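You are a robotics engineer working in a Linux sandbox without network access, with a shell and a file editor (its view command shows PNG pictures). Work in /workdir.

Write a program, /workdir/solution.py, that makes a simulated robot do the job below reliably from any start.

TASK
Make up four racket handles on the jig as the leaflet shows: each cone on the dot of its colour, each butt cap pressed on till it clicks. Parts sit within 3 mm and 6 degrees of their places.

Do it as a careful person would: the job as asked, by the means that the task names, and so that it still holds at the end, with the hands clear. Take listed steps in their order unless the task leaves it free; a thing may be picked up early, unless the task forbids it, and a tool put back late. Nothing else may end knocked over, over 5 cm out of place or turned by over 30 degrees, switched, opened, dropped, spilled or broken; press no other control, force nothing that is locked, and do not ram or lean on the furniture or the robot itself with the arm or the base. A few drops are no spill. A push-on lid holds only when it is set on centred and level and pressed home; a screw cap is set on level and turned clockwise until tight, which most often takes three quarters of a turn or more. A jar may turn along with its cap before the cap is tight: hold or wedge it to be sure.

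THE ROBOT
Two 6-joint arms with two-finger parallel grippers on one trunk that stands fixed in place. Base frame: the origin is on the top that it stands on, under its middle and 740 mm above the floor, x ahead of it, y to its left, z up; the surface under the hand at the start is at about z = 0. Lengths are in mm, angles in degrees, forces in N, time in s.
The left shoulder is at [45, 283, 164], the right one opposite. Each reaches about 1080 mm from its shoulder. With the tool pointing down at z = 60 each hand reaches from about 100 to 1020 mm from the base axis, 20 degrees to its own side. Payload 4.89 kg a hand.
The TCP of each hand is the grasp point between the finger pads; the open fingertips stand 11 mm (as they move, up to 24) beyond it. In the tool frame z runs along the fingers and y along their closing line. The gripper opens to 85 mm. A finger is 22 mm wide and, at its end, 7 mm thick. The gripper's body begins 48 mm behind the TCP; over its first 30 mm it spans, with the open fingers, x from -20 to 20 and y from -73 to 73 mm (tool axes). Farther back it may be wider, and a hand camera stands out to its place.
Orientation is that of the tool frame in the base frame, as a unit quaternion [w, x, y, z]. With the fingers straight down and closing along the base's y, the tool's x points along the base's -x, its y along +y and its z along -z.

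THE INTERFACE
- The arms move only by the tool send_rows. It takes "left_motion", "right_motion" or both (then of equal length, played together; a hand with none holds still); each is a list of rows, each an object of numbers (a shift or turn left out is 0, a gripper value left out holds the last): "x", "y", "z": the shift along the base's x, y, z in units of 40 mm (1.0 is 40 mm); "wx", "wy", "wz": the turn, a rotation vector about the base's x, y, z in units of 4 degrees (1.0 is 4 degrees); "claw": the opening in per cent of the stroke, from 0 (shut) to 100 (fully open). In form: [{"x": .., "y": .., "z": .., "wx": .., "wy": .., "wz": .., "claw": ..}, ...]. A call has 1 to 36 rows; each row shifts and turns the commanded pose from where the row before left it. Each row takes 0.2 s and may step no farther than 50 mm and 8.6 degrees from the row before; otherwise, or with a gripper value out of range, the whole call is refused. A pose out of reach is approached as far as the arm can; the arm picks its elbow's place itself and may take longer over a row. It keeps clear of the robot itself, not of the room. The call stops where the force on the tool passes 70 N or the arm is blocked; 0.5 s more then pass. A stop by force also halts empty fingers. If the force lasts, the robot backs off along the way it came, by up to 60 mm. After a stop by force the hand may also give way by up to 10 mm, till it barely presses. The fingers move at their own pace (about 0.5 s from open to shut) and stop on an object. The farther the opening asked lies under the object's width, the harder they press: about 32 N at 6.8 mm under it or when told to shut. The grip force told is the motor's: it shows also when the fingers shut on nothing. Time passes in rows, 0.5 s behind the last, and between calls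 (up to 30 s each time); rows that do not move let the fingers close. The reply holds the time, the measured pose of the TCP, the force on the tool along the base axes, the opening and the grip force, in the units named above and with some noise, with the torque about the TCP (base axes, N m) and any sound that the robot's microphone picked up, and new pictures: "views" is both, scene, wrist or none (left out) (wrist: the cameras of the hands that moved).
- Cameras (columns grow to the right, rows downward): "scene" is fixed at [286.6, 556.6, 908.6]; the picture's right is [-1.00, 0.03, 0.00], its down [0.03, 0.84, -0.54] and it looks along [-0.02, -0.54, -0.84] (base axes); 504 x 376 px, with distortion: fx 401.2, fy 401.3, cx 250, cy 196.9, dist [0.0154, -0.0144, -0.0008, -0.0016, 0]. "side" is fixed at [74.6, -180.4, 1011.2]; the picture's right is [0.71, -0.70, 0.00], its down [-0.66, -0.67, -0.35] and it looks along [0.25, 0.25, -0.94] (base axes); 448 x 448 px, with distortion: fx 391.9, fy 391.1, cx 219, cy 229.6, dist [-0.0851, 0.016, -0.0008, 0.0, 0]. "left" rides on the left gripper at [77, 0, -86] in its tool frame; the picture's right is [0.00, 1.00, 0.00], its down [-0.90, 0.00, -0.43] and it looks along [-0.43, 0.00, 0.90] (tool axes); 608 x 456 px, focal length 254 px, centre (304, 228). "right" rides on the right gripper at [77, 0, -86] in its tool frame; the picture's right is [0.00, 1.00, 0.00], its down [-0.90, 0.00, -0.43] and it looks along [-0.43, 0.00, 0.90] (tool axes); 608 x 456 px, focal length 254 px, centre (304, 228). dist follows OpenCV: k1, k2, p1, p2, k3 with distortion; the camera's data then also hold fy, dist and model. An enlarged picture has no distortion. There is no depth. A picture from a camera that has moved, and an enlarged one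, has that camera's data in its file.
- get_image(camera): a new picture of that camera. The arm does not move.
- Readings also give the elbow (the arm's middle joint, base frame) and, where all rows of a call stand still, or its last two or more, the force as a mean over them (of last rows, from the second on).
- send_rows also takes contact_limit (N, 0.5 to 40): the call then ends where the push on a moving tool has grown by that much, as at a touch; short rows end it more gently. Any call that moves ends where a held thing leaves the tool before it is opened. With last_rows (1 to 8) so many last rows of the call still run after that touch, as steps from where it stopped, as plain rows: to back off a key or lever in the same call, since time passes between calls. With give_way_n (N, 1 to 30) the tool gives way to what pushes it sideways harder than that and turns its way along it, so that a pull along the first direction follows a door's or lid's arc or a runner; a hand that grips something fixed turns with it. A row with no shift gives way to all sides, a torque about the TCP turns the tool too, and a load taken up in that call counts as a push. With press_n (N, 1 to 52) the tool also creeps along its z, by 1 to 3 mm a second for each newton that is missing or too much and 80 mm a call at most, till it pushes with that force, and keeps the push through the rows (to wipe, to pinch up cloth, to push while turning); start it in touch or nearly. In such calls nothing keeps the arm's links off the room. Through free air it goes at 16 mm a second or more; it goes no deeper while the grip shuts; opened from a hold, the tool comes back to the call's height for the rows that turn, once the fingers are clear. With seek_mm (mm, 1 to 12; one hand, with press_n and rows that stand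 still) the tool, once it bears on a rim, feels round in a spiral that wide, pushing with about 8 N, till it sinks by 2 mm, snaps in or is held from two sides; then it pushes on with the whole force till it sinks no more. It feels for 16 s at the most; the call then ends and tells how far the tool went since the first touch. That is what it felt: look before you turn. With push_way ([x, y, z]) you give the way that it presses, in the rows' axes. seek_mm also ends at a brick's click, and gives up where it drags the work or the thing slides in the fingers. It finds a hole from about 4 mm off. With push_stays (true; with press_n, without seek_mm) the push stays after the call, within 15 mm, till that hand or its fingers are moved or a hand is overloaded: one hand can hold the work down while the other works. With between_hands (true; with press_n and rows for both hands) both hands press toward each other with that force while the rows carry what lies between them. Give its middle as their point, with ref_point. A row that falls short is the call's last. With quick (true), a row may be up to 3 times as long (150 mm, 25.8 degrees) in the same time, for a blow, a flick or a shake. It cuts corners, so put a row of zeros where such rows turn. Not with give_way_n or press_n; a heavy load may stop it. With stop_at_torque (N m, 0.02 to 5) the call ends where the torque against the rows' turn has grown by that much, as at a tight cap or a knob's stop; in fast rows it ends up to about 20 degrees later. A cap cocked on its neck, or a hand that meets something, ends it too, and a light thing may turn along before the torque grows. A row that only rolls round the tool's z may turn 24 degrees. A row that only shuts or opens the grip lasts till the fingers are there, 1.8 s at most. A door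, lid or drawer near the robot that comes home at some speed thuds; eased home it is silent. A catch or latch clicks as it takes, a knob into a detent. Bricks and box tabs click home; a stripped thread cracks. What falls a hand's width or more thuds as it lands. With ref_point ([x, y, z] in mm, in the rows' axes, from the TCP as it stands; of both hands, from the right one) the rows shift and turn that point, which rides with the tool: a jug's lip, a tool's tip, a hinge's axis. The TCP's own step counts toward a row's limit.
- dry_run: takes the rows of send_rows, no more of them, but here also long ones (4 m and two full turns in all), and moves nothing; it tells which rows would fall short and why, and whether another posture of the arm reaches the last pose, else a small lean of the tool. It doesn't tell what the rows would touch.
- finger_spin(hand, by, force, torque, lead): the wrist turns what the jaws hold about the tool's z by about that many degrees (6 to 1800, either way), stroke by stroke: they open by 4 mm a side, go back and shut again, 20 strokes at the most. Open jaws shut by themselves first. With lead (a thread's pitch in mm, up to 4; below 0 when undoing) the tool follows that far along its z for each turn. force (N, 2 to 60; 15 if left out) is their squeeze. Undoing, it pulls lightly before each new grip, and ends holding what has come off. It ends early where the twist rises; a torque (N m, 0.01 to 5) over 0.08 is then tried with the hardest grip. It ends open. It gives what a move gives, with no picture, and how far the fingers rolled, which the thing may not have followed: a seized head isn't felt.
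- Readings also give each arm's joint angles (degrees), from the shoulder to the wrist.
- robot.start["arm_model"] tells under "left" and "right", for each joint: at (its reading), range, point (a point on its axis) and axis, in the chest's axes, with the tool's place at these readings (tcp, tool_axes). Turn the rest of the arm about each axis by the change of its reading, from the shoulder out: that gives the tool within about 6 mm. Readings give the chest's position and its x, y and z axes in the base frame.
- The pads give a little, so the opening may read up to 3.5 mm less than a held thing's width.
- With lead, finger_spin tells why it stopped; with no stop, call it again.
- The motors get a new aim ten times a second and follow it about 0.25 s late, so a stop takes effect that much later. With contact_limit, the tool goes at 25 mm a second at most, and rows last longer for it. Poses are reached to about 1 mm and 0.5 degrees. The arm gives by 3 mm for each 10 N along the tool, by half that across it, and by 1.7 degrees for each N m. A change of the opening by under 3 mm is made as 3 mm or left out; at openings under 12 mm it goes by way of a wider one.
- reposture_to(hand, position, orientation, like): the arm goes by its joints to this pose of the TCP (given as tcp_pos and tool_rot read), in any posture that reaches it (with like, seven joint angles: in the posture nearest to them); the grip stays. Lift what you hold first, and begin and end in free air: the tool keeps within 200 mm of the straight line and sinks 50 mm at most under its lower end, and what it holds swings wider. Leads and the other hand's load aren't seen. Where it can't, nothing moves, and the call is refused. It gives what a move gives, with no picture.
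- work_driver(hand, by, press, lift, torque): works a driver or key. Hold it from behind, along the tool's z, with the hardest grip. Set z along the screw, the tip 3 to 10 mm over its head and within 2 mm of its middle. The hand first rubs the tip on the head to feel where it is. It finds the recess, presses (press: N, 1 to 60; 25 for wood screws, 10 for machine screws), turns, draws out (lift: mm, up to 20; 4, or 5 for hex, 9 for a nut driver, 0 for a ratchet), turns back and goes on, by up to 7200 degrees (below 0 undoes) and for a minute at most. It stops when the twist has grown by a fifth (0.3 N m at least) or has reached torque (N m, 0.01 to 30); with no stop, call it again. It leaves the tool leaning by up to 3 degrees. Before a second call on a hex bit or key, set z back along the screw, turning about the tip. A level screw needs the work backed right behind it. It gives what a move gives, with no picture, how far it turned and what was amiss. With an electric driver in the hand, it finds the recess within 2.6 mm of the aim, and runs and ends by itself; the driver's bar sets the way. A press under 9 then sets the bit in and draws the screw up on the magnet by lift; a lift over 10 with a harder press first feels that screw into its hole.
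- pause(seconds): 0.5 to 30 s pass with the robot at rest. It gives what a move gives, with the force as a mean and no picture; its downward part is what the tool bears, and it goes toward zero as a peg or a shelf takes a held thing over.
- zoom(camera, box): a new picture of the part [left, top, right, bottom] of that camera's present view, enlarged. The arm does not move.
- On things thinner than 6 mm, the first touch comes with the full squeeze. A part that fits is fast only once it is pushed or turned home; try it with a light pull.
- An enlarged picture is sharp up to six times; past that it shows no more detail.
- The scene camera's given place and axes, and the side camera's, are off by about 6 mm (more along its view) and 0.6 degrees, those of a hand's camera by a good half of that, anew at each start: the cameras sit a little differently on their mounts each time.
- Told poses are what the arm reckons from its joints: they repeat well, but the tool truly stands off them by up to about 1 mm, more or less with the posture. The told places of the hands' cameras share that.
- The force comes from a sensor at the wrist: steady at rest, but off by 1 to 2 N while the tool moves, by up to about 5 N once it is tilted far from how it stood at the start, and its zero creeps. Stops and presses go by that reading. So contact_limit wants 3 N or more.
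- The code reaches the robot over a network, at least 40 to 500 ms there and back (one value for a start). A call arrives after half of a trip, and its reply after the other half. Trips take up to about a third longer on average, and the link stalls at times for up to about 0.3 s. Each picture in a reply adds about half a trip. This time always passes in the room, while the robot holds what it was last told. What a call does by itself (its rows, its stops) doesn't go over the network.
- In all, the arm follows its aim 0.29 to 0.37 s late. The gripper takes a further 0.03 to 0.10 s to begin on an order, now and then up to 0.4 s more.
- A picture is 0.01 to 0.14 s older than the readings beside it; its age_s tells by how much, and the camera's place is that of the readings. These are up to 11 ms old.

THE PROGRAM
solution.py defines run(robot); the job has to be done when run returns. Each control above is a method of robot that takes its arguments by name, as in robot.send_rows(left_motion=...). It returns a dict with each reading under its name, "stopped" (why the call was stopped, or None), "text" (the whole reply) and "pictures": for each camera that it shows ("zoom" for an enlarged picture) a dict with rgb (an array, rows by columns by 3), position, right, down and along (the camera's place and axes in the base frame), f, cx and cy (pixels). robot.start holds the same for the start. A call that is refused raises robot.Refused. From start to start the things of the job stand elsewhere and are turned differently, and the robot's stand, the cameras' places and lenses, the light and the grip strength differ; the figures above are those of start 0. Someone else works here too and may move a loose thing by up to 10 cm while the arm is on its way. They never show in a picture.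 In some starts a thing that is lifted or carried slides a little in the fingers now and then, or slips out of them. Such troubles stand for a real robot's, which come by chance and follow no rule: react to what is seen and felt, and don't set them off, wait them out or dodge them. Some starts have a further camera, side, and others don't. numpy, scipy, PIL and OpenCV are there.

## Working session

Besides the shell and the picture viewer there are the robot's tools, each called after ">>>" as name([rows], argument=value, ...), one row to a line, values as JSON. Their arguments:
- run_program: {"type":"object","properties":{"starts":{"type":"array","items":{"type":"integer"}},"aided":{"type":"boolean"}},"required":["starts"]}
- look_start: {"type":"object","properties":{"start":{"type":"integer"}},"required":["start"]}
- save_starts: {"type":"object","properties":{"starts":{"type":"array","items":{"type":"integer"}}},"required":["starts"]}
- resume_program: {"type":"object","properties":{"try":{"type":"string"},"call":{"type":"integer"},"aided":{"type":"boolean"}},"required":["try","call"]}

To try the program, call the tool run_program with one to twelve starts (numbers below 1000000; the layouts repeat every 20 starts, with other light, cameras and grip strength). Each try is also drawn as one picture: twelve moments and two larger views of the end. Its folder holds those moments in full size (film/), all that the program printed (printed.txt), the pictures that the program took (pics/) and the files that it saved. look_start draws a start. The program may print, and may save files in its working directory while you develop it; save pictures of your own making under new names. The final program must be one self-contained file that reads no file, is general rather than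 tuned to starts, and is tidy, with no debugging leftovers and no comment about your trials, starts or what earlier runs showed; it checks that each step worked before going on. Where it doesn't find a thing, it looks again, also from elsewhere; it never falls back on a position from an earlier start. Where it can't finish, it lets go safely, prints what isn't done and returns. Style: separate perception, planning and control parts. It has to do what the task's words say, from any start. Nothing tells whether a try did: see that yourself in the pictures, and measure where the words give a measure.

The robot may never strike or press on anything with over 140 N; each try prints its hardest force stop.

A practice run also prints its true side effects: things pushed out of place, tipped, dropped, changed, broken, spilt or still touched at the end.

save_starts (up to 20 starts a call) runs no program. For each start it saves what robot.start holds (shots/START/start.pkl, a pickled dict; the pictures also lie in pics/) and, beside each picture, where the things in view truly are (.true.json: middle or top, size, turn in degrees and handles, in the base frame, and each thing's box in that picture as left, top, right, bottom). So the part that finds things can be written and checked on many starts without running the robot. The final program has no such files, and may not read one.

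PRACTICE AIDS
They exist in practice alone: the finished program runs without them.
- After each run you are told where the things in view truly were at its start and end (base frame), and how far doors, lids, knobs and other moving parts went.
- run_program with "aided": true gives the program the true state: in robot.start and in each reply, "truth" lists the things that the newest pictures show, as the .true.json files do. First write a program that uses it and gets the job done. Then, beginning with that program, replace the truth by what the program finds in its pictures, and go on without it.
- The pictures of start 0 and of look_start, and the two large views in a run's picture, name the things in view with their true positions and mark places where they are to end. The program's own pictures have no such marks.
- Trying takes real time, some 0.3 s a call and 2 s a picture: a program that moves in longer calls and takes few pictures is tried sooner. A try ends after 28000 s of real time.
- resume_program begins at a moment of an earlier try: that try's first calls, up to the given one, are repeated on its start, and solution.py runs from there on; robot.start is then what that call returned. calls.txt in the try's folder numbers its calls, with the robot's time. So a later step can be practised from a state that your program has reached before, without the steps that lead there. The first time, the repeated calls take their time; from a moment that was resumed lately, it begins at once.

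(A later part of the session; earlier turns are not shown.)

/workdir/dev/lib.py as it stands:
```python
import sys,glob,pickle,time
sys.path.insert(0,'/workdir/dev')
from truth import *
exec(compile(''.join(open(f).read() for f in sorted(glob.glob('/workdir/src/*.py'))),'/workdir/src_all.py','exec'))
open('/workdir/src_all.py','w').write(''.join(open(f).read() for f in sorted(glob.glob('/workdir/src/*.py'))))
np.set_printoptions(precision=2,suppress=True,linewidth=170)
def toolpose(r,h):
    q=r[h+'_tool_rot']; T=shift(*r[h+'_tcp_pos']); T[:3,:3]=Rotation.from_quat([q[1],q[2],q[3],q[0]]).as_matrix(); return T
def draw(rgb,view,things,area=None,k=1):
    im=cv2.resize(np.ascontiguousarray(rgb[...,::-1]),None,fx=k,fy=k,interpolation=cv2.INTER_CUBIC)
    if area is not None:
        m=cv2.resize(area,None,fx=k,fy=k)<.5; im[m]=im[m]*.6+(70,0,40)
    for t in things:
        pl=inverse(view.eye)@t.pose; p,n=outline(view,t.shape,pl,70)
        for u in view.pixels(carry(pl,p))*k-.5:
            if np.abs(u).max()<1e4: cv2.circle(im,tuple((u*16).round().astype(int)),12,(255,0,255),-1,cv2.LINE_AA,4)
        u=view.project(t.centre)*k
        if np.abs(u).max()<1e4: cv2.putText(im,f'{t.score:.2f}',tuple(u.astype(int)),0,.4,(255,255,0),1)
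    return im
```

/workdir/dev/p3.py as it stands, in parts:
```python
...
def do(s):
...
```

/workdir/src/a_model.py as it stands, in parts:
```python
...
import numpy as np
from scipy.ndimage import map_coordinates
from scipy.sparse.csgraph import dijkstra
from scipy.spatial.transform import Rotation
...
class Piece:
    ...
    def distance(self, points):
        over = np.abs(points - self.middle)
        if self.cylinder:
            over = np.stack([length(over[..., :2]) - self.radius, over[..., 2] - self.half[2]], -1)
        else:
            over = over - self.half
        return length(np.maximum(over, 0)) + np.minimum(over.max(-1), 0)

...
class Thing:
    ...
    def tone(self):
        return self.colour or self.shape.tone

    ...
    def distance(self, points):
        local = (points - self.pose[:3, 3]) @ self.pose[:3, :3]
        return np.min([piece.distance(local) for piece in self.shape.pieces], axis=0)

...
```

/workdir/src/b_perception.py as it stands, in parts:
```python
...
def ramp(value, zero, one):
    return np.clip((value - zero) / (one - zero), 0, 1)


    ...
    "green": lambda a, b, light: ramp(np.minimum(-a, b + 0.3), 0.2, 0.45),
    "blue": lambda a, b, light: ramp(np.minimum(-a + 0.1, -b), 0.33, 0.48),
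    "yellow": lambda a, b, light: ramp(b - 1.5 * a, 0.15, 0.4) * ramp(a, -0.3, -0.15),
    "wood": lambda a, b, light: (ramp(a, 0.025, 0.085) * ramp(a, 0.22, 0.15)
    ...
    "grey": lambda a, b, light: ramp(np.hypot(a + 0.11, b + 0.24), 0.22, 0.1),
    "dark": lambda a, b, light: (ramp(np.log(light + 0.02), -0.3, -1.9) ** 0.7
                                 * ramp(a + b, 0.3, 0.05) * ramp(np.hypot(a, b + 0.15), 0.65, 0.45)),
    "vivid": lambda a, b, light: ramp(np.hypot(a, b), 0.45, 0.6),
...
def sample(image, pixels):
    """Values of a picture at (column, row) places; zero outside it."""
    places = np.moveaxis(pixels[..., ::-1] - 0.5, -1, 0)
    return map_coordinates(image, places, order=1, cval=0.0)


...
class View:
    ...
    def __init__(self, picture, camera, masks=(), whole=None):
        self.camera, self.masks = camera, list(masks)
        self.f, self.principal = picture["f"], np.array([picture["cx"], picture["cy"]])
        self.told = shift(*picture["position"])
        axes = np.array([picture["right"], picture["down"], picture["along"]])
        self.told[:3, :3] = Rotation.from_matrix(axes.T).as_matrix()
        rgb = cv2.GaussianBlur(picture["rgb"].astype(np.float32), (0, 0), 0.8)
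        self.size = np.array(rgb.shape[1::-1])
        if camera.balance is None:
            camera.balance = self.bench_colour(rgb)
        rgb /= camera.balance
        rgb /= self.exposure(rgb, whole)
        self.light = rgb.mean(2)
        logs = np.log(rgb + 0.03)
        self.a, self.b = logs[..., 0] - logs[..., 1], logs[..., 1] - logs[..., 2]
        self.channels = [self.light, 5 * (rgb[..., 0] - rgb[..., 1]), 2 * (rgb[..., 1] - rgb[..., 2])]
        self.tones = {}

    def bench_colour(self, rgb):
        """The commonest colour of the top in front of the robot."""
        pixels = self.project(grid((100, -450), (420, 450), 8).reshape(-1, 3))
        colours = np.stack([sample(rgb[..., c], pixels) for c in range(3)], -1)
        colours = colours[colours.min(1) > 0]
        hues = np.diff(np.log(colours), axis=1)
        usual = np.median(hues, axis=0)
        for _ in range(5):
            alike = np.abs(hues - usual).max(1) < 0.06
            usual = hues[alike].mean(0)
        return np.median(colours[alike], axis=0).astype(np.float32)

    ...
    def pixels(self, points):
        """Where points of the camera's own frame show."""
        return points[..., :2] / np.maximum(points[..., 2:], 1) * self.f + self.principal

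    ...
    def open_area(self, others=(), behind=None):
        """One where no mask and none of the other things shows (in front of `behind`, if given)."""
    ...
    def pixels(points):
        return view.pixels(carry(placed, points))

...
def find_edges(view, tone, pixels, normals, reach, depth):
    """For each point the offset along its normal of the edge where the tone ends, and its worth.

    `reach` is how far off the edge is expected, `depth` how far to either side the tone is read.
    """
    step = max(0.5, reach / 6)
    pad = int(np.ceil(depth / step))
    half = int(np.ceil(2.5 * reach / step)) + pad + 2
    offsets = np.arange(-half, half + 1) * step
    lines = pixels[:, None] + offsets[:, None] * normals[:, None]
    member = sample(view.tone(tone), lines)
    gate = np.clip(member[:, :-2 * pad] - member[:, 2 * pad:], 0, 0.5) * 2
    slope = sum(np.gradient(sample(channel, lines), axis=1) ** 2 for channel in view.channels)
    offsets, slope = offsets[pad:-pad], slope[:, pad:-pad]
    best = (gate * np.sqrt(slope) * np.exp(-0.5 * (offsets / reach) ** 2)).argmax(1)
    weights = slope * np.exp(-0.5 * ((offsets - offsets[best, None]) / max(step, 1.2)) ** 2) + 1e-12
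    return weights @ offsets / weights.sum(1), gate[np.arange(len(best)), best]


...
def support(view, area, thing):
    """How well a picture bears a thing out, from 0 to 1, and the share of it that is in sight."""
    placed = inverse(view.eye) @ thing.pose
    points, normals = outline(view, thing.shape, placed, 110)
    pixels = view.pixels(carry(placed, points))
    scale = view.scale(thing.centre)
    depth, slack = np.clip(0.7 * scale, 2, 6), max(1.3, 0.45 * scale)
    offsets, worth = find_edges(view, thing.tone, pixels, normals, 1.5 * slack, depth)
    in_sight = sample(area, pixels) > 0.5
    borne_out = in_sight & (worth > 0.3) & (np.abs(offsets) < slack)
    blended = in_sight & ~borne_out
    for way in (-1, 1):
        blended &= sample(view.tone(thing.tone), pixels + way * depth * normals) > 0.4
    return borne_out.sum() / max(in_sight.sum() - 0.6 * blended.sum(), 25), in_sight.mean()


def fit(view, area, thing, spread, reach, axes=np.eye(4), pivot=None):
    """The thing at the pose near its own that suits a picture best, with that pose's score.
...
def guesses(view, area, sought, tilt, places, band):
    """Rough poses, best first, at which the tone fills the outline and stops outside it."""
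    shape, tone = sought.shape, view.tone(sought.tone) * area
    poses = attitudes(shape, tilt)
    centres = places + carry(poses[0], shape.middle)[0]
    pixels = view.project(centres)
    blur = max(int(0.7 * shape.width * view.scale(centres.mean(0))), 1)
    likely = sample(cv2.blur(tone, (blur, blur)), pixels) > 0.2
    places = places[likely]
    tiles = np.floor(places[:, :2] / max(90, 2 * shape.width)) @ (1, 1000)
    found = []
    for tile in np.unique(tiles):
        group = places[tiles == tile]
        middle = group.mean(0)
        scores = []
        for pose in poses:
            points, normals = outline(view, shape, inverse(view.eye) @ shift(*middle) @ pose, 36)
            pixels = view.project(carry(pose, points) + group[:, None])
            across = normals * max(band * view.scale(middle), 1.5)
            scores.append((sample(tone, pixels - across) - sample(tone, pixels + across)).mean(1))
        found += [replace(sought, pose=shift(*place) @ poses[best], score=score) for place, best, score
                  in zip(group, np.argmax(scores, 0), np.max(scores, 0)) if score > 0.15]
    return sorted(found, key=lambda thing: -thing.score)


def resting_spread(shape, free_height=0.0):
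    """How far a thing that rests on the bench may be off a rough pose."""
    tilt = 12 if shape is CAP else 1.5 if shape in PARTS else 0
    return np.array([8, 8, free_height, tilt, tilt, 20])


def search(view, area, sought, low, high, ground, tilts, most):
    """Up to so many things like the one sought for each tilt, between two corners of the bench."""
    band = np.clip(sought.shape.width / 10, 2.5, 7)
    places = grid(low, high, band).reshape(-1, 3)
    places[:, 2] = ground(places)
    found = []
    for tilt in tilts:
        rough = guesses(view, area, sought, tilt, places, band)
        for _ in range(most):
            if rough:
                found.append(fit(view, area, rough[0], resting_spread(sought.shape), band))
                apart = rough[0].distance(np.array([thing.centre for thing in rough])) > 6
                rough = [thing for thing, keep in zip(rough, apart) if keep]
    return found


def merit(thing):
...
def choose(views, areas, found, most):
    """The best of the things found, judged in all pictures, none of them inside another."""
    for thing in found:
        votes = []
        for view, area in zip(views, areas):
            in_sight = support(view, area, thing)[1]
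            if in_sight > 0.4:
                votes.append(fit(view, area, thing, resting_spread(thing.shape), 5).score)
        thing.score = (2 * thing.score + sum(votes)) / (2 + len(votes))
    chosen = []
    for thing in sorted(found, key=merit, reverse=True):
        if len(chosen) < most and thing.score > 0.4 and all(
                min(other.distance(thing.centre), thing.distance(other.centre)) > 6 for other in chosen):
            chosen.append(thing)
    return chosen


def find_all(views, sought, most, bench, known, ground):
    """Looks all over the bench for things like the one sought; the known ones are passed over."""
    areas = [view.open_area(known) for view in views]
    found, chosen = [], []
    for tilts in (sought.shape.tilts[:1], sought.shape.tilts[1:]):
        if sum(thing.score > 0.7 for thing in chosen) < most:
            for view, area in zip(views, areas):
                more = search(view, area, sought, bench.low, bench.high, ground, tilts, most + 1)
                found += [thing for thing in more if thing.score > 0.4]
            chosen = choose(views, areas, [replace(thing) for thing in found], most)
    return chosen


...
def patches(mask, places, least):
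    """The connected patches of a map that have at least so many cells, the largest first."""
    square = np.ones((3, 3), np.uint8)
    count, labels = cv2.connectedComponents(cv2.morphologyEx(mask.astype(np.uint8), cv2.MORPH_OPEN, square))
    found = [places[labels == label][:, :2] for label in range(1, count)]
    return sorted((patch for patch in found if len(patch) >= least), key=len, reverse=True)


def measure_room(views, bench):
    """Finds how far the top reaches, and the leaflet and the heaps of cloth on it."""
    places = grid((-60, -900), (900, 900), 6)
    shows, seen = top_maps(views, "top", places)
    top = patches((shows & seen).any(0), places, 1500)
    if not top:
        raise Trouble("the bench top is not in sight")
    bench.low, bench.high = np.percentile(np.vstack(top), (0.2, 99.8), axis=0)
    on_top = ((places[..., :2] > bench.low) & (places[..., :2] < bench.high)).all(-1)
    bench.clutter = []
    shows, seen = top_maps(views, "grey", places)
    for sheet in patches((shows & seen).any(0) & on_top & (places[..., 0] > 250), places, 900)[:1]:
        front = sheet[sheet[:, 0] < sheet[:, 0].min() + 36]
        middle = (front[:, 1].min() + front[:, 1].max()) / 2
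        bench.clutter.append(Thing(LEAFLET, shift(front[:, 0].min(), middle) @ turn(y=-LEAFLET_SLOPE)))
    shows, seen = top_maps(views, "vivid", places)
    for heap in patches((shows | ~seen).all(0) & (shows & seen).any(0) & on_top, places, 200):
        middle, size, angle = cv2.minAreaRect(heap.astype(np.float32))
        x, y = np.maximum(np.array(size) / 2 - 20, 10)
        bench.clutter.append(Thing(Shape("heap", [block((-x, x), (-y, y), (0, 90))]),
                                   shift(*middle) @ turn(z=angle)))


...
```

View /workdir/v/a.png

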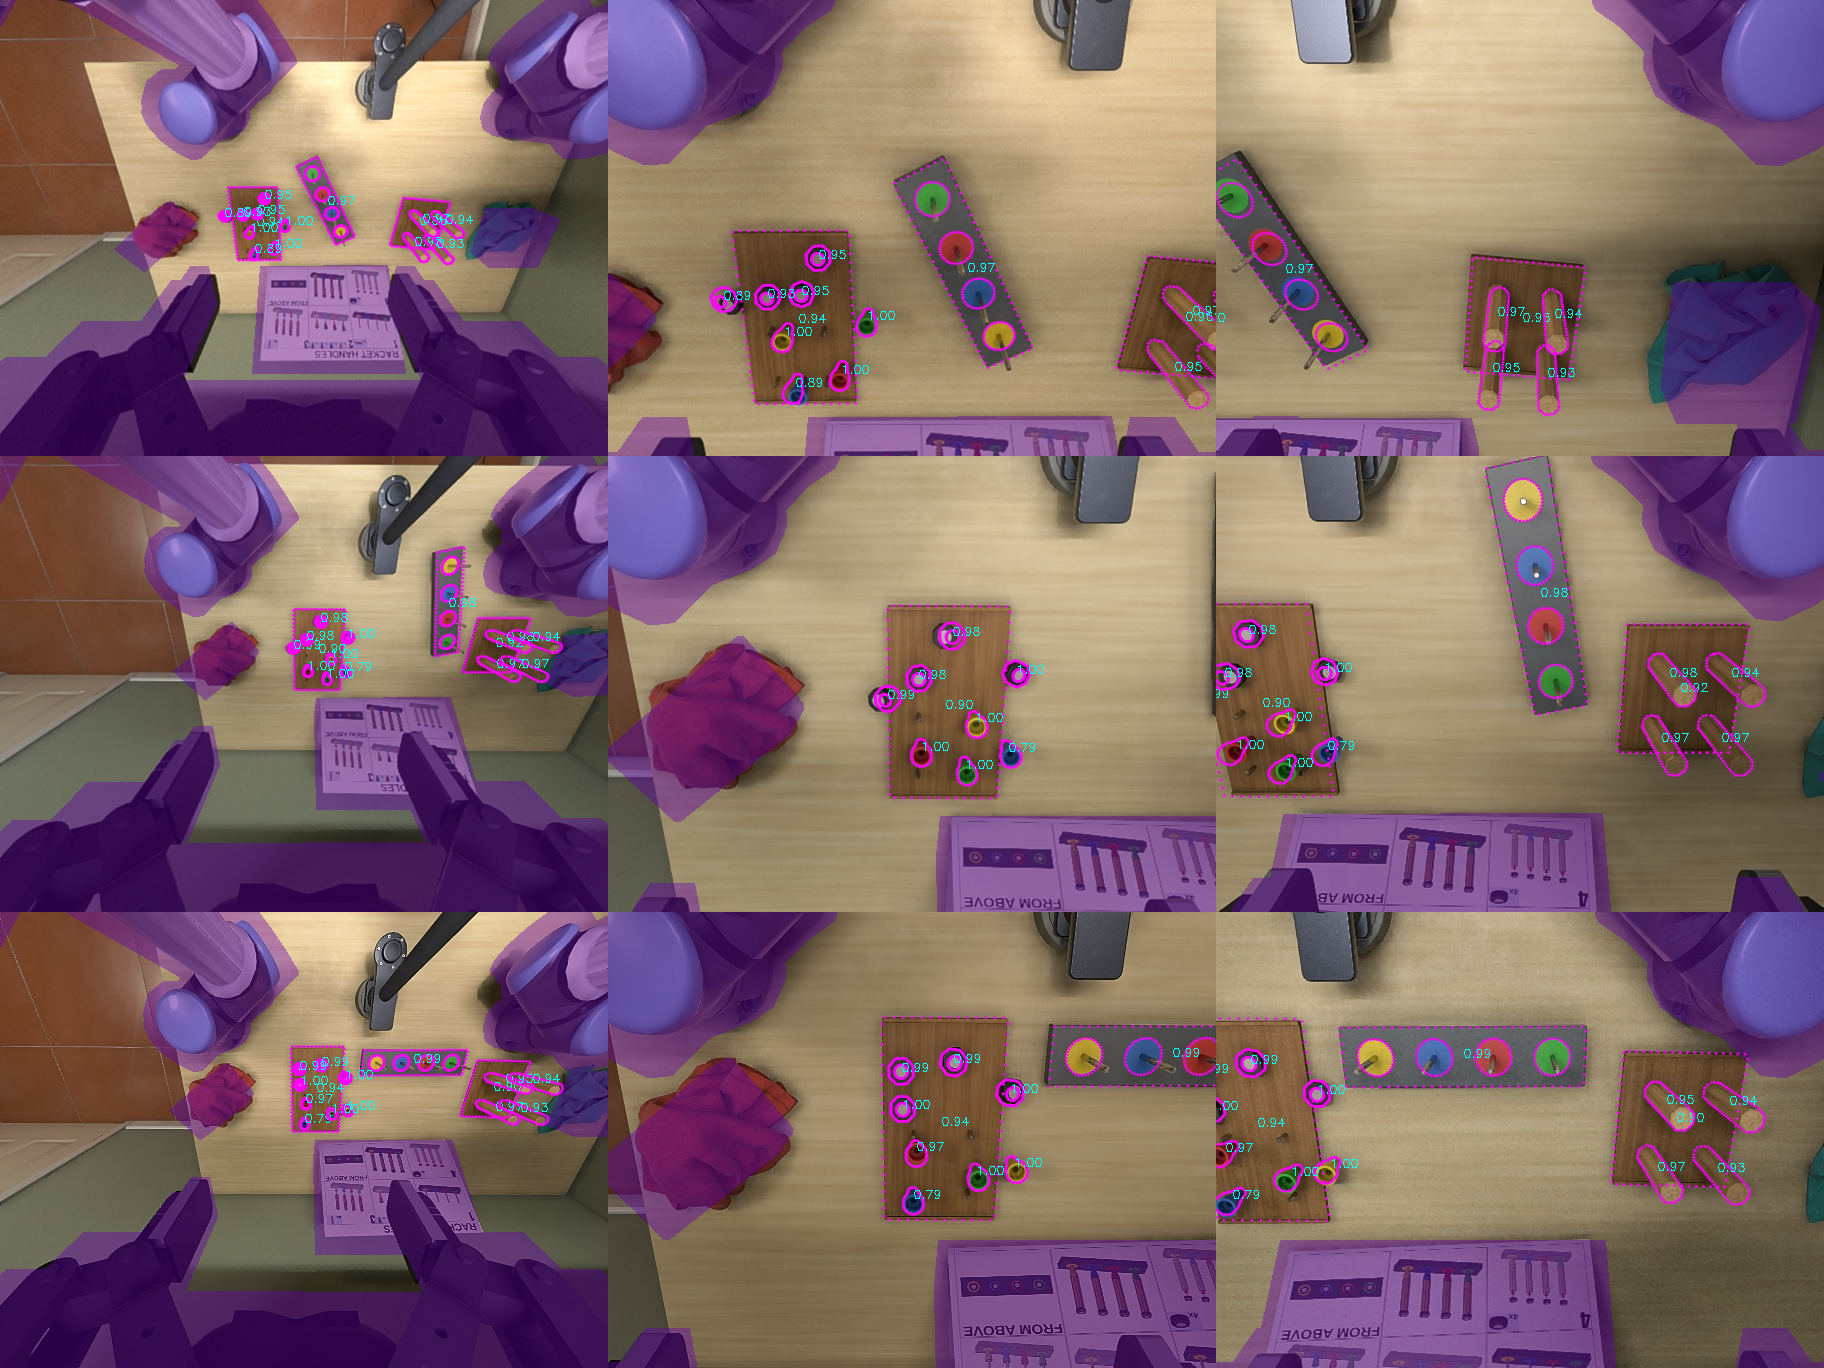

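```bash
cd /workdir && cat > dev/p4.py <<'E'
from p3 import *
import cProfile,pstats
pr=cProfile.Profile(); pr.enable(); b,w,t=do(17); pr.disable(); pstats.Stats(pr).sort_stats('cumtime').print_stats(14)
g=lambda m: cv2.cvtColor((m*255).astype(np.uint8),cv2.COLOR_GRAY2BGR)
b2,w2,t2=do(14)
v=t[1]; u=t2[1]
cv2.imwrite('v/a.png',np.vstack([np.hstack([draw(v.rgb,v,b.loose,v.open_area(b.clutter)),g(v.tone('dark')),g(w[0].tone('top'))]),np.hstack([draw(u.rgb,u,b2.loose,u.open_area(b2.clutter)),g(u.tone('blue')),g(t2[4].tone('wood'))])]))
E
python dev/p4.py | cut -c1-150
```

```text
== 17 30.9 [ -60. -888.] [702. 846.] ['yellow', 'blue', 'red', 'green'] [('leaflet', array([462., 147.])), ('heap', array([ 318., -390.])), ('heap', a
   12 jig 0.98 e5; cone board 0.91 e5 h-0; handle board 0.90 e5; yellow 1.00 e6; blue 0.81 e6; red 1.00 e8; green 1.00 e5; handle 0.98 e5; handle 0.96
         12768603 function calls (12768583 primitive calls) in 31.132 seconds

   Ordered by: cumulative time
   List reduced from 461 to 14 due to restriction <14>

   ncalls  tottime  percall  cumtime  percall filename:lineno(function)
        1    0.001    0.001   31.136   31.136 /workdir/dev/p3.py:4(do)
        1    0.000    0.000   30.924   30.924 /workdir/src_all.py:685(survey)
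        9    0.018    0.002   30.826    3.425 /workdir/src_all.py:601(find_all)
       60    0.027    0.000   21.196    0.353 /workdir/src_all.py:563(search)
       72    1.953    0.027   17.260    0.240 /workdir/src_all.py:532(guesses)
    77889    1.612    0.000   13.239    0.000 /workdir/src_all.py:293(sample)
      689    0.011    0.000   11.518    0.017 /workdir/src_all.py:502(fit)
      689    0.521    0.001   10.663    0.015 /workdir/src_all.py:456(adjust)
    77889    9.913    0.000    9.913    0.000 {built-in method scipy.ndimage._nd_image.geometric_transform}
       10    0.005    0.000    9.528    0.953 /workdir/src_all.py:584(choose)
     9839    0.978    0.000    6.689    0.001 /workdir/src_all.py:437(find_edges)
    22481    0.410    0.000    5.363    0.000 /workdir/src_all.py:415(outline)
    10004    0.048    0.000    4.318    0.000 {built-in method builtins.sum}


== 14 10.6 [ -60. -600.] [642. 750.] ['yellow', 'blue', 'red', 'green'] [('leaflet', array([408.,  54.])), ('heap', array([276., 633.])), ('heap', arr
   12 jig 0.98 e2; cone board 0.96 e0 h0; handle board 0.91 ?; yellow 1.00 e1; blue 0.84 e1; red 0.86 e303; green 1.00 e1; handle 0.98 e2; handle 0.95
```

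View /workdir/v/a.png

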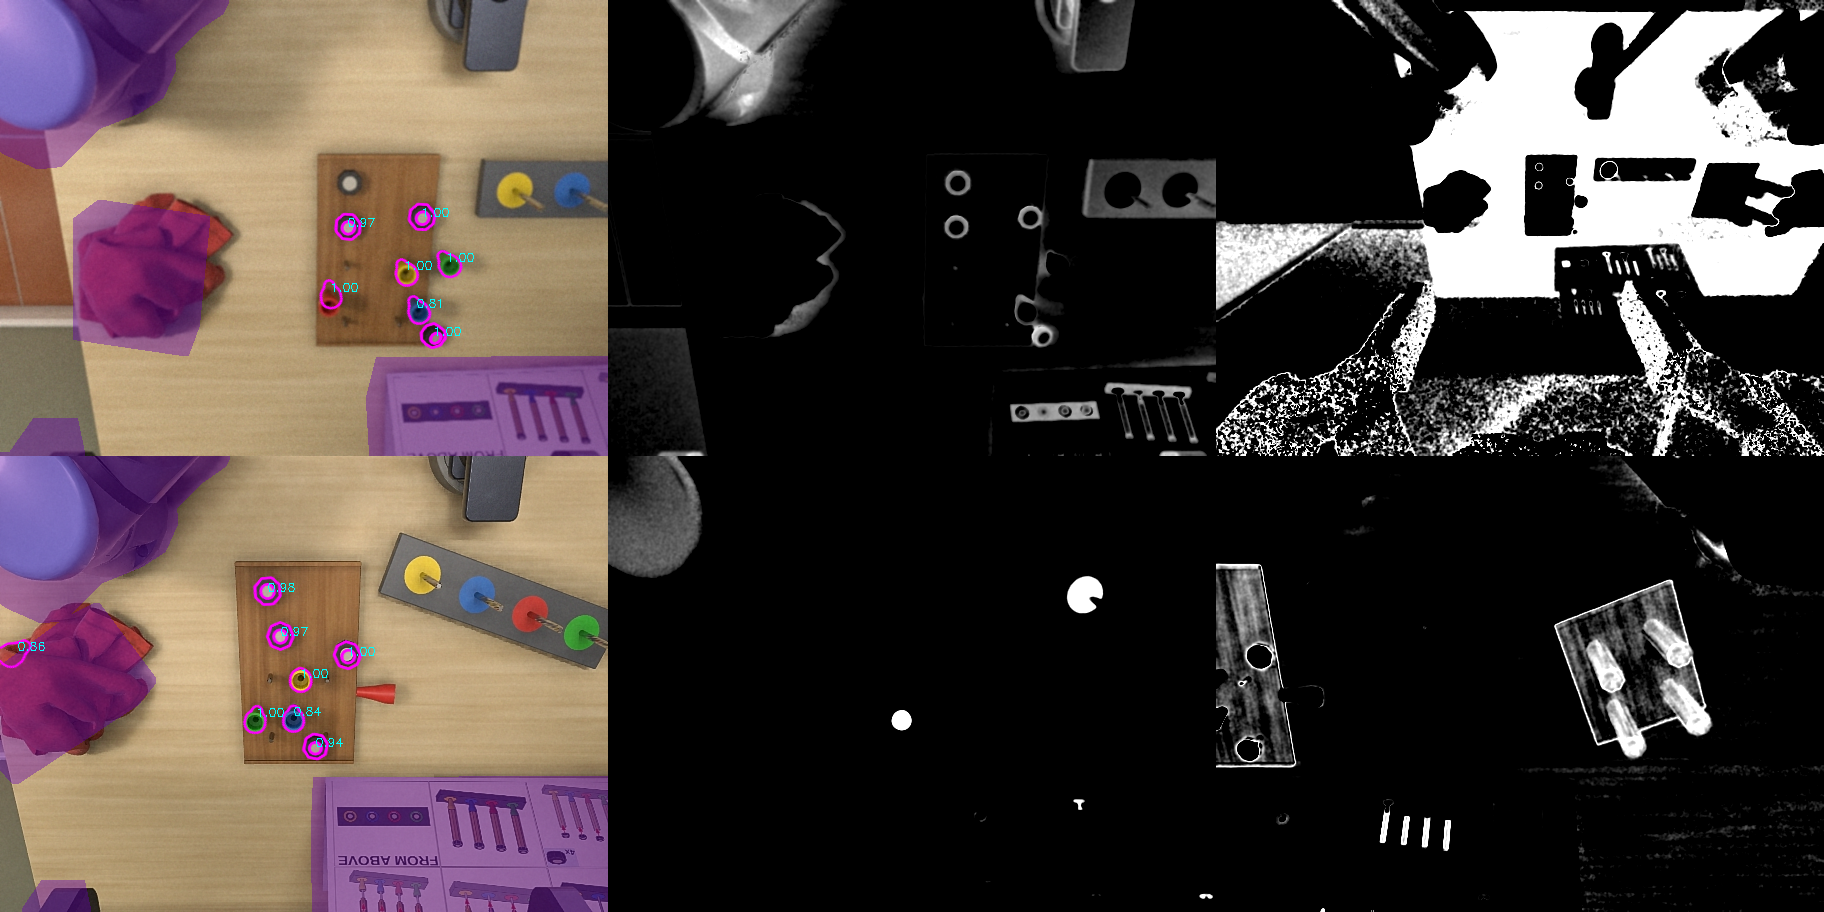

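```bash
cd /workdir && python - <<'E'
p='src/b_perception.py'; s=open(p).read()
def rep(a,b):
    global s
    assert s.count(a)==1,(s.count(a),a); s=s.replace(a,b)
rep('''    "blue": lambda a, b, light: ramp(np.minimum(-a + 0.1, -b), 0.33, 0.48),
''','''    "blue": lambda a, b, light: (0.3 * ramp(-a - b, 0, 0.25) * ramp(a, 0.1, 0)
                                 + 0.7 * ramp(np.minimum(0.1 - a, -b), 0.3, 0.48)),
''')
rep('''(ramp(np.log(light + 0.02), -0.3, -1.9) ** 0.7
''','''((0.6 * ramp(light, 0.75, 0.45) + 0.4 * ramp(light, 0.4, 0.1))
''')
rep('''    places = np.moveaxis(pixels[..., ::-1] - 0.5, -1, 0)
    return map_coordinates(image, places, order=1, cval=0.0)
''','''    places = np.resize(np.clip(pixels - 0.5, -9, 9999), (pixels.size // 512 + 1, 256, 2))
    values = cv2.remap(image, places.astype(np.float32), None, cv2.INTER_LINEAR)
    values = values.reshape(-1, *image.shape[2:])[:pixels.size // 2]
    return values.reshape(pixels.shape[:-1] + image.shape[2:])
''')
rep('''        colours = np.stack([sample(rgb[..., c], pixels) for c in range(3)], -1)
''','''        colours = sample(rgb, pixels)
''')
rep('''        self.channels = [self.light, 5 * (rgb[..., 0] - rgb[..., 1]), 2 * (rgb[..., 1] - rgb[..., 2])]
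''','''        self.contrast = np.dstack([self.light, np.diff(rgb, axis=2) * np.float32([5, 2])])
''')
rep('''sum(np.gradient(sample(channel, lines), axis=1) ** 2 for channel in view.channels)''','''np.sum(np.gradient(sample(view.contrast, lines), axis=1) ** 2, -1)''')
rep('''    blended = in_sight & ~borne_out
    for way in (-1, 1):
        blended &= sample(view.tone(thing.tone), pixels + way * depth * normals) > 0.4
    return borne_out.sum() / max(in_sight.sum() - 0.6 * blended.sum(), 25), in_sight.mean()
''','''    inside, outside = (sample(view.tone(thing.tone), pixels + way * depth * normals) for way in (-1, 1))
    blended = in_sight & ~borne_out & (np.minimum(inside, outside) > 0.4)
    share = borne_out.sum() / max(in_sight.sum() - 0.6 * blended.sum(), 25)
    return share * ramp(np.percentile(inside * in_sight, 90), 0.3, 0.5), in_sight.mean()
''')
rep('''    shape, tone = sought.shape, view.tone(sought.tone) * area
''','''    shape, tone = sought.shape, view.tone(sought.tone)
''')
rep('''sample(cv2.blur(tone, (blur, blur)), pixels) > 0.2''','''sample(cv2.blur(ramp(tone, 0.3, 0.5) * area, (blur, blur)), pixels) > 0.15''')
rep('''            scores.append((sample(tone, pixels - across) - sample(tone, pixels + across)).mean(1))
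''','''            drop = sample(tone, pixels - across) - sample(tone, pixels + across)
            scores.append((drop * sample(area, pixels)).mean(1))
''')
rep('''        for _ in range(most):
            if rough:
                found.append(fit(view, area, rough[0], resting_spread(sought.shape), band))
                apart = rough[0].distance(np.array([thing.centre for thing in rough])) > 6
                rough = [thing for thing, keep in zip(rough, apart) if keep]
''','''        for _ in range(most):
            if rough:
                thing = fit(view, area, rough[0], resting_spread(sought.shape), band)
                thing.score *= ramp(support(view, area, thing)[1], 0.3, 0.7)
                found.append(thing)
                apart = rough[0].distance(np.array([other.centre for other in rough])) > 6
                rough = [other for other, keep in zip(rough, apart) if keep]
''')
rep('''        for view, area in zip(views, areas):
            in_sight = support(view, area, thing)[1]
            if in_sight > 0.4:
''','''        for view, area in zip(views, areas):
            if support(view, area, thing)[1] > 0.6:
''')
rep('''    square = np.ones((3, 3), np.uint8)
''','''    square = np.ones((4, 4), np.uint8)
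''')
rep('''    bench.low, bench.high = np.percentile(np.vstack(top), (0.2, 99.8), axis=0)
''','''    back, wall = np.percentile(top[0][:, 0], (0.2, 99.8))
    right, left = np.percentile(top[0][top[0][:, 0] < 0.7 * wall, 1], (0.2, 99.8))
    bench.low, bench.high = np.array([back, right]), np.array([wall, left])
''')
rep("thing.score > 0.7 for thing in chosen","thing.score > 0.75 for thing in chosen")
open(p,'w').write(s)
p='src/a_model.py'; s=open(p).read()
rep("from scipy.ndimage import map_coordinates\n","")
open(p,'w').write(s)
E
python dev/p3.py 14 17 18 15 2 4 7 10 12| cut -c1-330
```

```text
== 14 9.5 [ -60. -594.] [648. 756.] ['yellow', 'blue', 'red', 'green'] [('leaflet', array([414.,  60.])), ('heap', array([285., 639.])), ('heap', array([ 276., -486.]))] leaf 404.0 51.0
   12 jig 0.98 e2; cone board 0.96 e0 h0; handle board 0.91 ?; yellow 1.00 e1; blue 0.99 e2; red 1.00 e1 T80/80; green 1.00 e1; handle 0.98 e2; handle 0.95 e1; handle 0.93 e1; handle 0.87 e3; cap 1.00 e1; cap 0.98 e1; cap 0.98 e0; cap 0.95 e1
== 17 12.3 [ -60. -888.] [702. 852.] ['yellow', 'blue', 'red', 'green'] [('leaflet', array([468., 153.])), ('heap', array([ 324., -387.])), ('heap', array([315., 738.]))] leaf 468.0 145.0
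   12 jig 0.98 e5; cone board 0.91 e5 h-0; handle board 0.90 e5; yellow 1.00 e6; blue 1.00 e6; red 1.00 e8; green 1.00 e5; handle 0.98 e5; handle 0.96 e5; handle 0.96 e5; handle 0.92 e4; cap 1.00 e6; cap 1.00 e7 T16/19; cap 0.99 e4; cap 0.96 e5
== 18 8.4 [ -60. -690.] [648. 654.] ['yellow', 'blue', 'red', 'green'] [('leaflet', array([414., -42.])), ('heap', array([267.49, 525.94])), ('heap', array([ 271.73, -586.24]))] leaf 411.0 -47.0
   12 jig 0.98 e5; cone board 0.85 ?; handle board 0.90 e8; yellow 1.00 e5; blue 0.98 e3; red 0.99 e13; green 1.00 e4; handle 0.95 e6; handle 0.91 e6; handle 0.86 e8; handle 0.84 e7; cap 0.98 e11; cap 0.97 e5; cap 0.95 e10; cap 0.89 e4
== 15 8.7 [ -60. -738.] [798. 606.] ['green', 'red', 'blue', 'yellow'] [('leaflet', array([ 576., -105.])), ('heap', array([435., 483.])), ('heap', array([ 431.47, -640.02]))] leaf 565.0 -106.0
   12 jig 0.97 e4; cone board 0.95 ?; handle board 0.95 e2; green 1.00 e5; red 1.00 e5; blue 1.00 e5; yellow 1.00 e5; handle 0.97 e3; handle 0.95 e2; handle 0.95 e2; handle 0.93 e2; cap 0.96 e5; cap 0.94 e5 T9/0; cap 0.92 e6; cap 0.85 e7 T18/18
== 2 8.5 [ -60. -540.] [702. 810.] ['yellow', 'blue', 'red', 'green'] [('leaflet', array([474.,  87.])), ('heap', array([ 324., -435.])), ('heap', array([336., 693.]))] leaf 465.0 75.0
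   12 jig 0.97 e6; cone board 0.89 e1 h-0; handle board 0.92 e6; yellow 1.00 e0; blue 1.00 e1; red 1.00 e1; green 1.00 e1; handle 0.98 e5; handle 0.97 e5; handle 0.97 e6; handle 0.94 e6; cap 1.00 e2 T16/18; cap 1.00 e1 T8/0; cap 0.99 e1 T18/21; cap 0.96 e10
== 4 8.2 [ -60. -546.] [648. 798.] ['yellow', 'blue', 'red', 'green'] [('leaflet', array([426.,  84.])), ('heap', array([285., 681.])), ('heap', array([ 275.77, -445.15]))] leaf 417.0 81.0
   12 jig 0.99 e5; cone board 0.94 e6 h-0; handle board 0.90 e5; yellow 1.00 e6; blue 0.99 e8; red 0.98 e8; green 1.00 e6; handle 0.97 e5; handle 0.95 e4; handle 0.94 e4; handle 0.93 e4; cap 1.00 e5 T18/21; cap 1.00 e6; cap 0.99 e5; cap 0.98 e5
== 7 8.8 [ -60. -648.] [648. 714.] ['yellow', 'blue', 'red', 'green'] [('leaflet', array([426.,  27.])), ('heap', array([279., 594.])), ('heap', array([ 273.15, -542.08]))] leaf 423.0 17.0
   12 jig 0.98 e2; cone board 0.94 e2 h0; handle board 0.87 ?; yellow 1.00 e4; blue 1.00 e2; red 0.98 e4; green 1.00 e2; handle 0.97 e2; handle 0.94 e2; handle 0.93 e1; handle 0.92 e0; cap 1.00 e2; cap 1.00 e2; cap 0.99 e2; cap 0.98 e2
== 10 8.6 [ -60. -588.] [792. 756.] ['yellow', 'blue', 'red', 'green'] [('leaflet', array([558.,  96.])), ('heap', array([432., 636.])), ('heap', array([ 421.8, -488.4]))] leaf 553.0 87.0
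   12 jig 0.97 e2; cone board 0.86 e1 h0; handle board 0.88 e4; yellow 0.99 e0; blue 1.00 e1; red 1.00 e1; green 1.00 e0; handle 0.99 e4; handle 0.97 e4; handle 0.97 e4; handle 0.97 e4; cap 1.00 e1; cap 1.00 e3 T20/27; cap 0.99 e1; cap 0.95 e2 T21/20
== 12 8.2 [ -60. -642.] [696. 708.] ['green', 'red', 'blue', 'yellow'] [('leaflet', array([480., -30.])), ('heap', array([330., 591.])), ('heap', array([ 322.2, -537.6]))] leaf 472.0 -38.0
   12 jig 0.98 e3; cone board 0.86 e4 h0; handle board 0.91 ?; green 0.98 e4; red 1.00 e5; blue 1.00 e5; yellow 0.99 e4; handle 0.96 e3; handle 0.95 e4; handle 0.91 e5; handle 0.91 e2; cap 1.00 e5 T28/29; cap 0.95 e4 T8/0; cap 0.95 e6 T21/21; cap 0.95 e5
```

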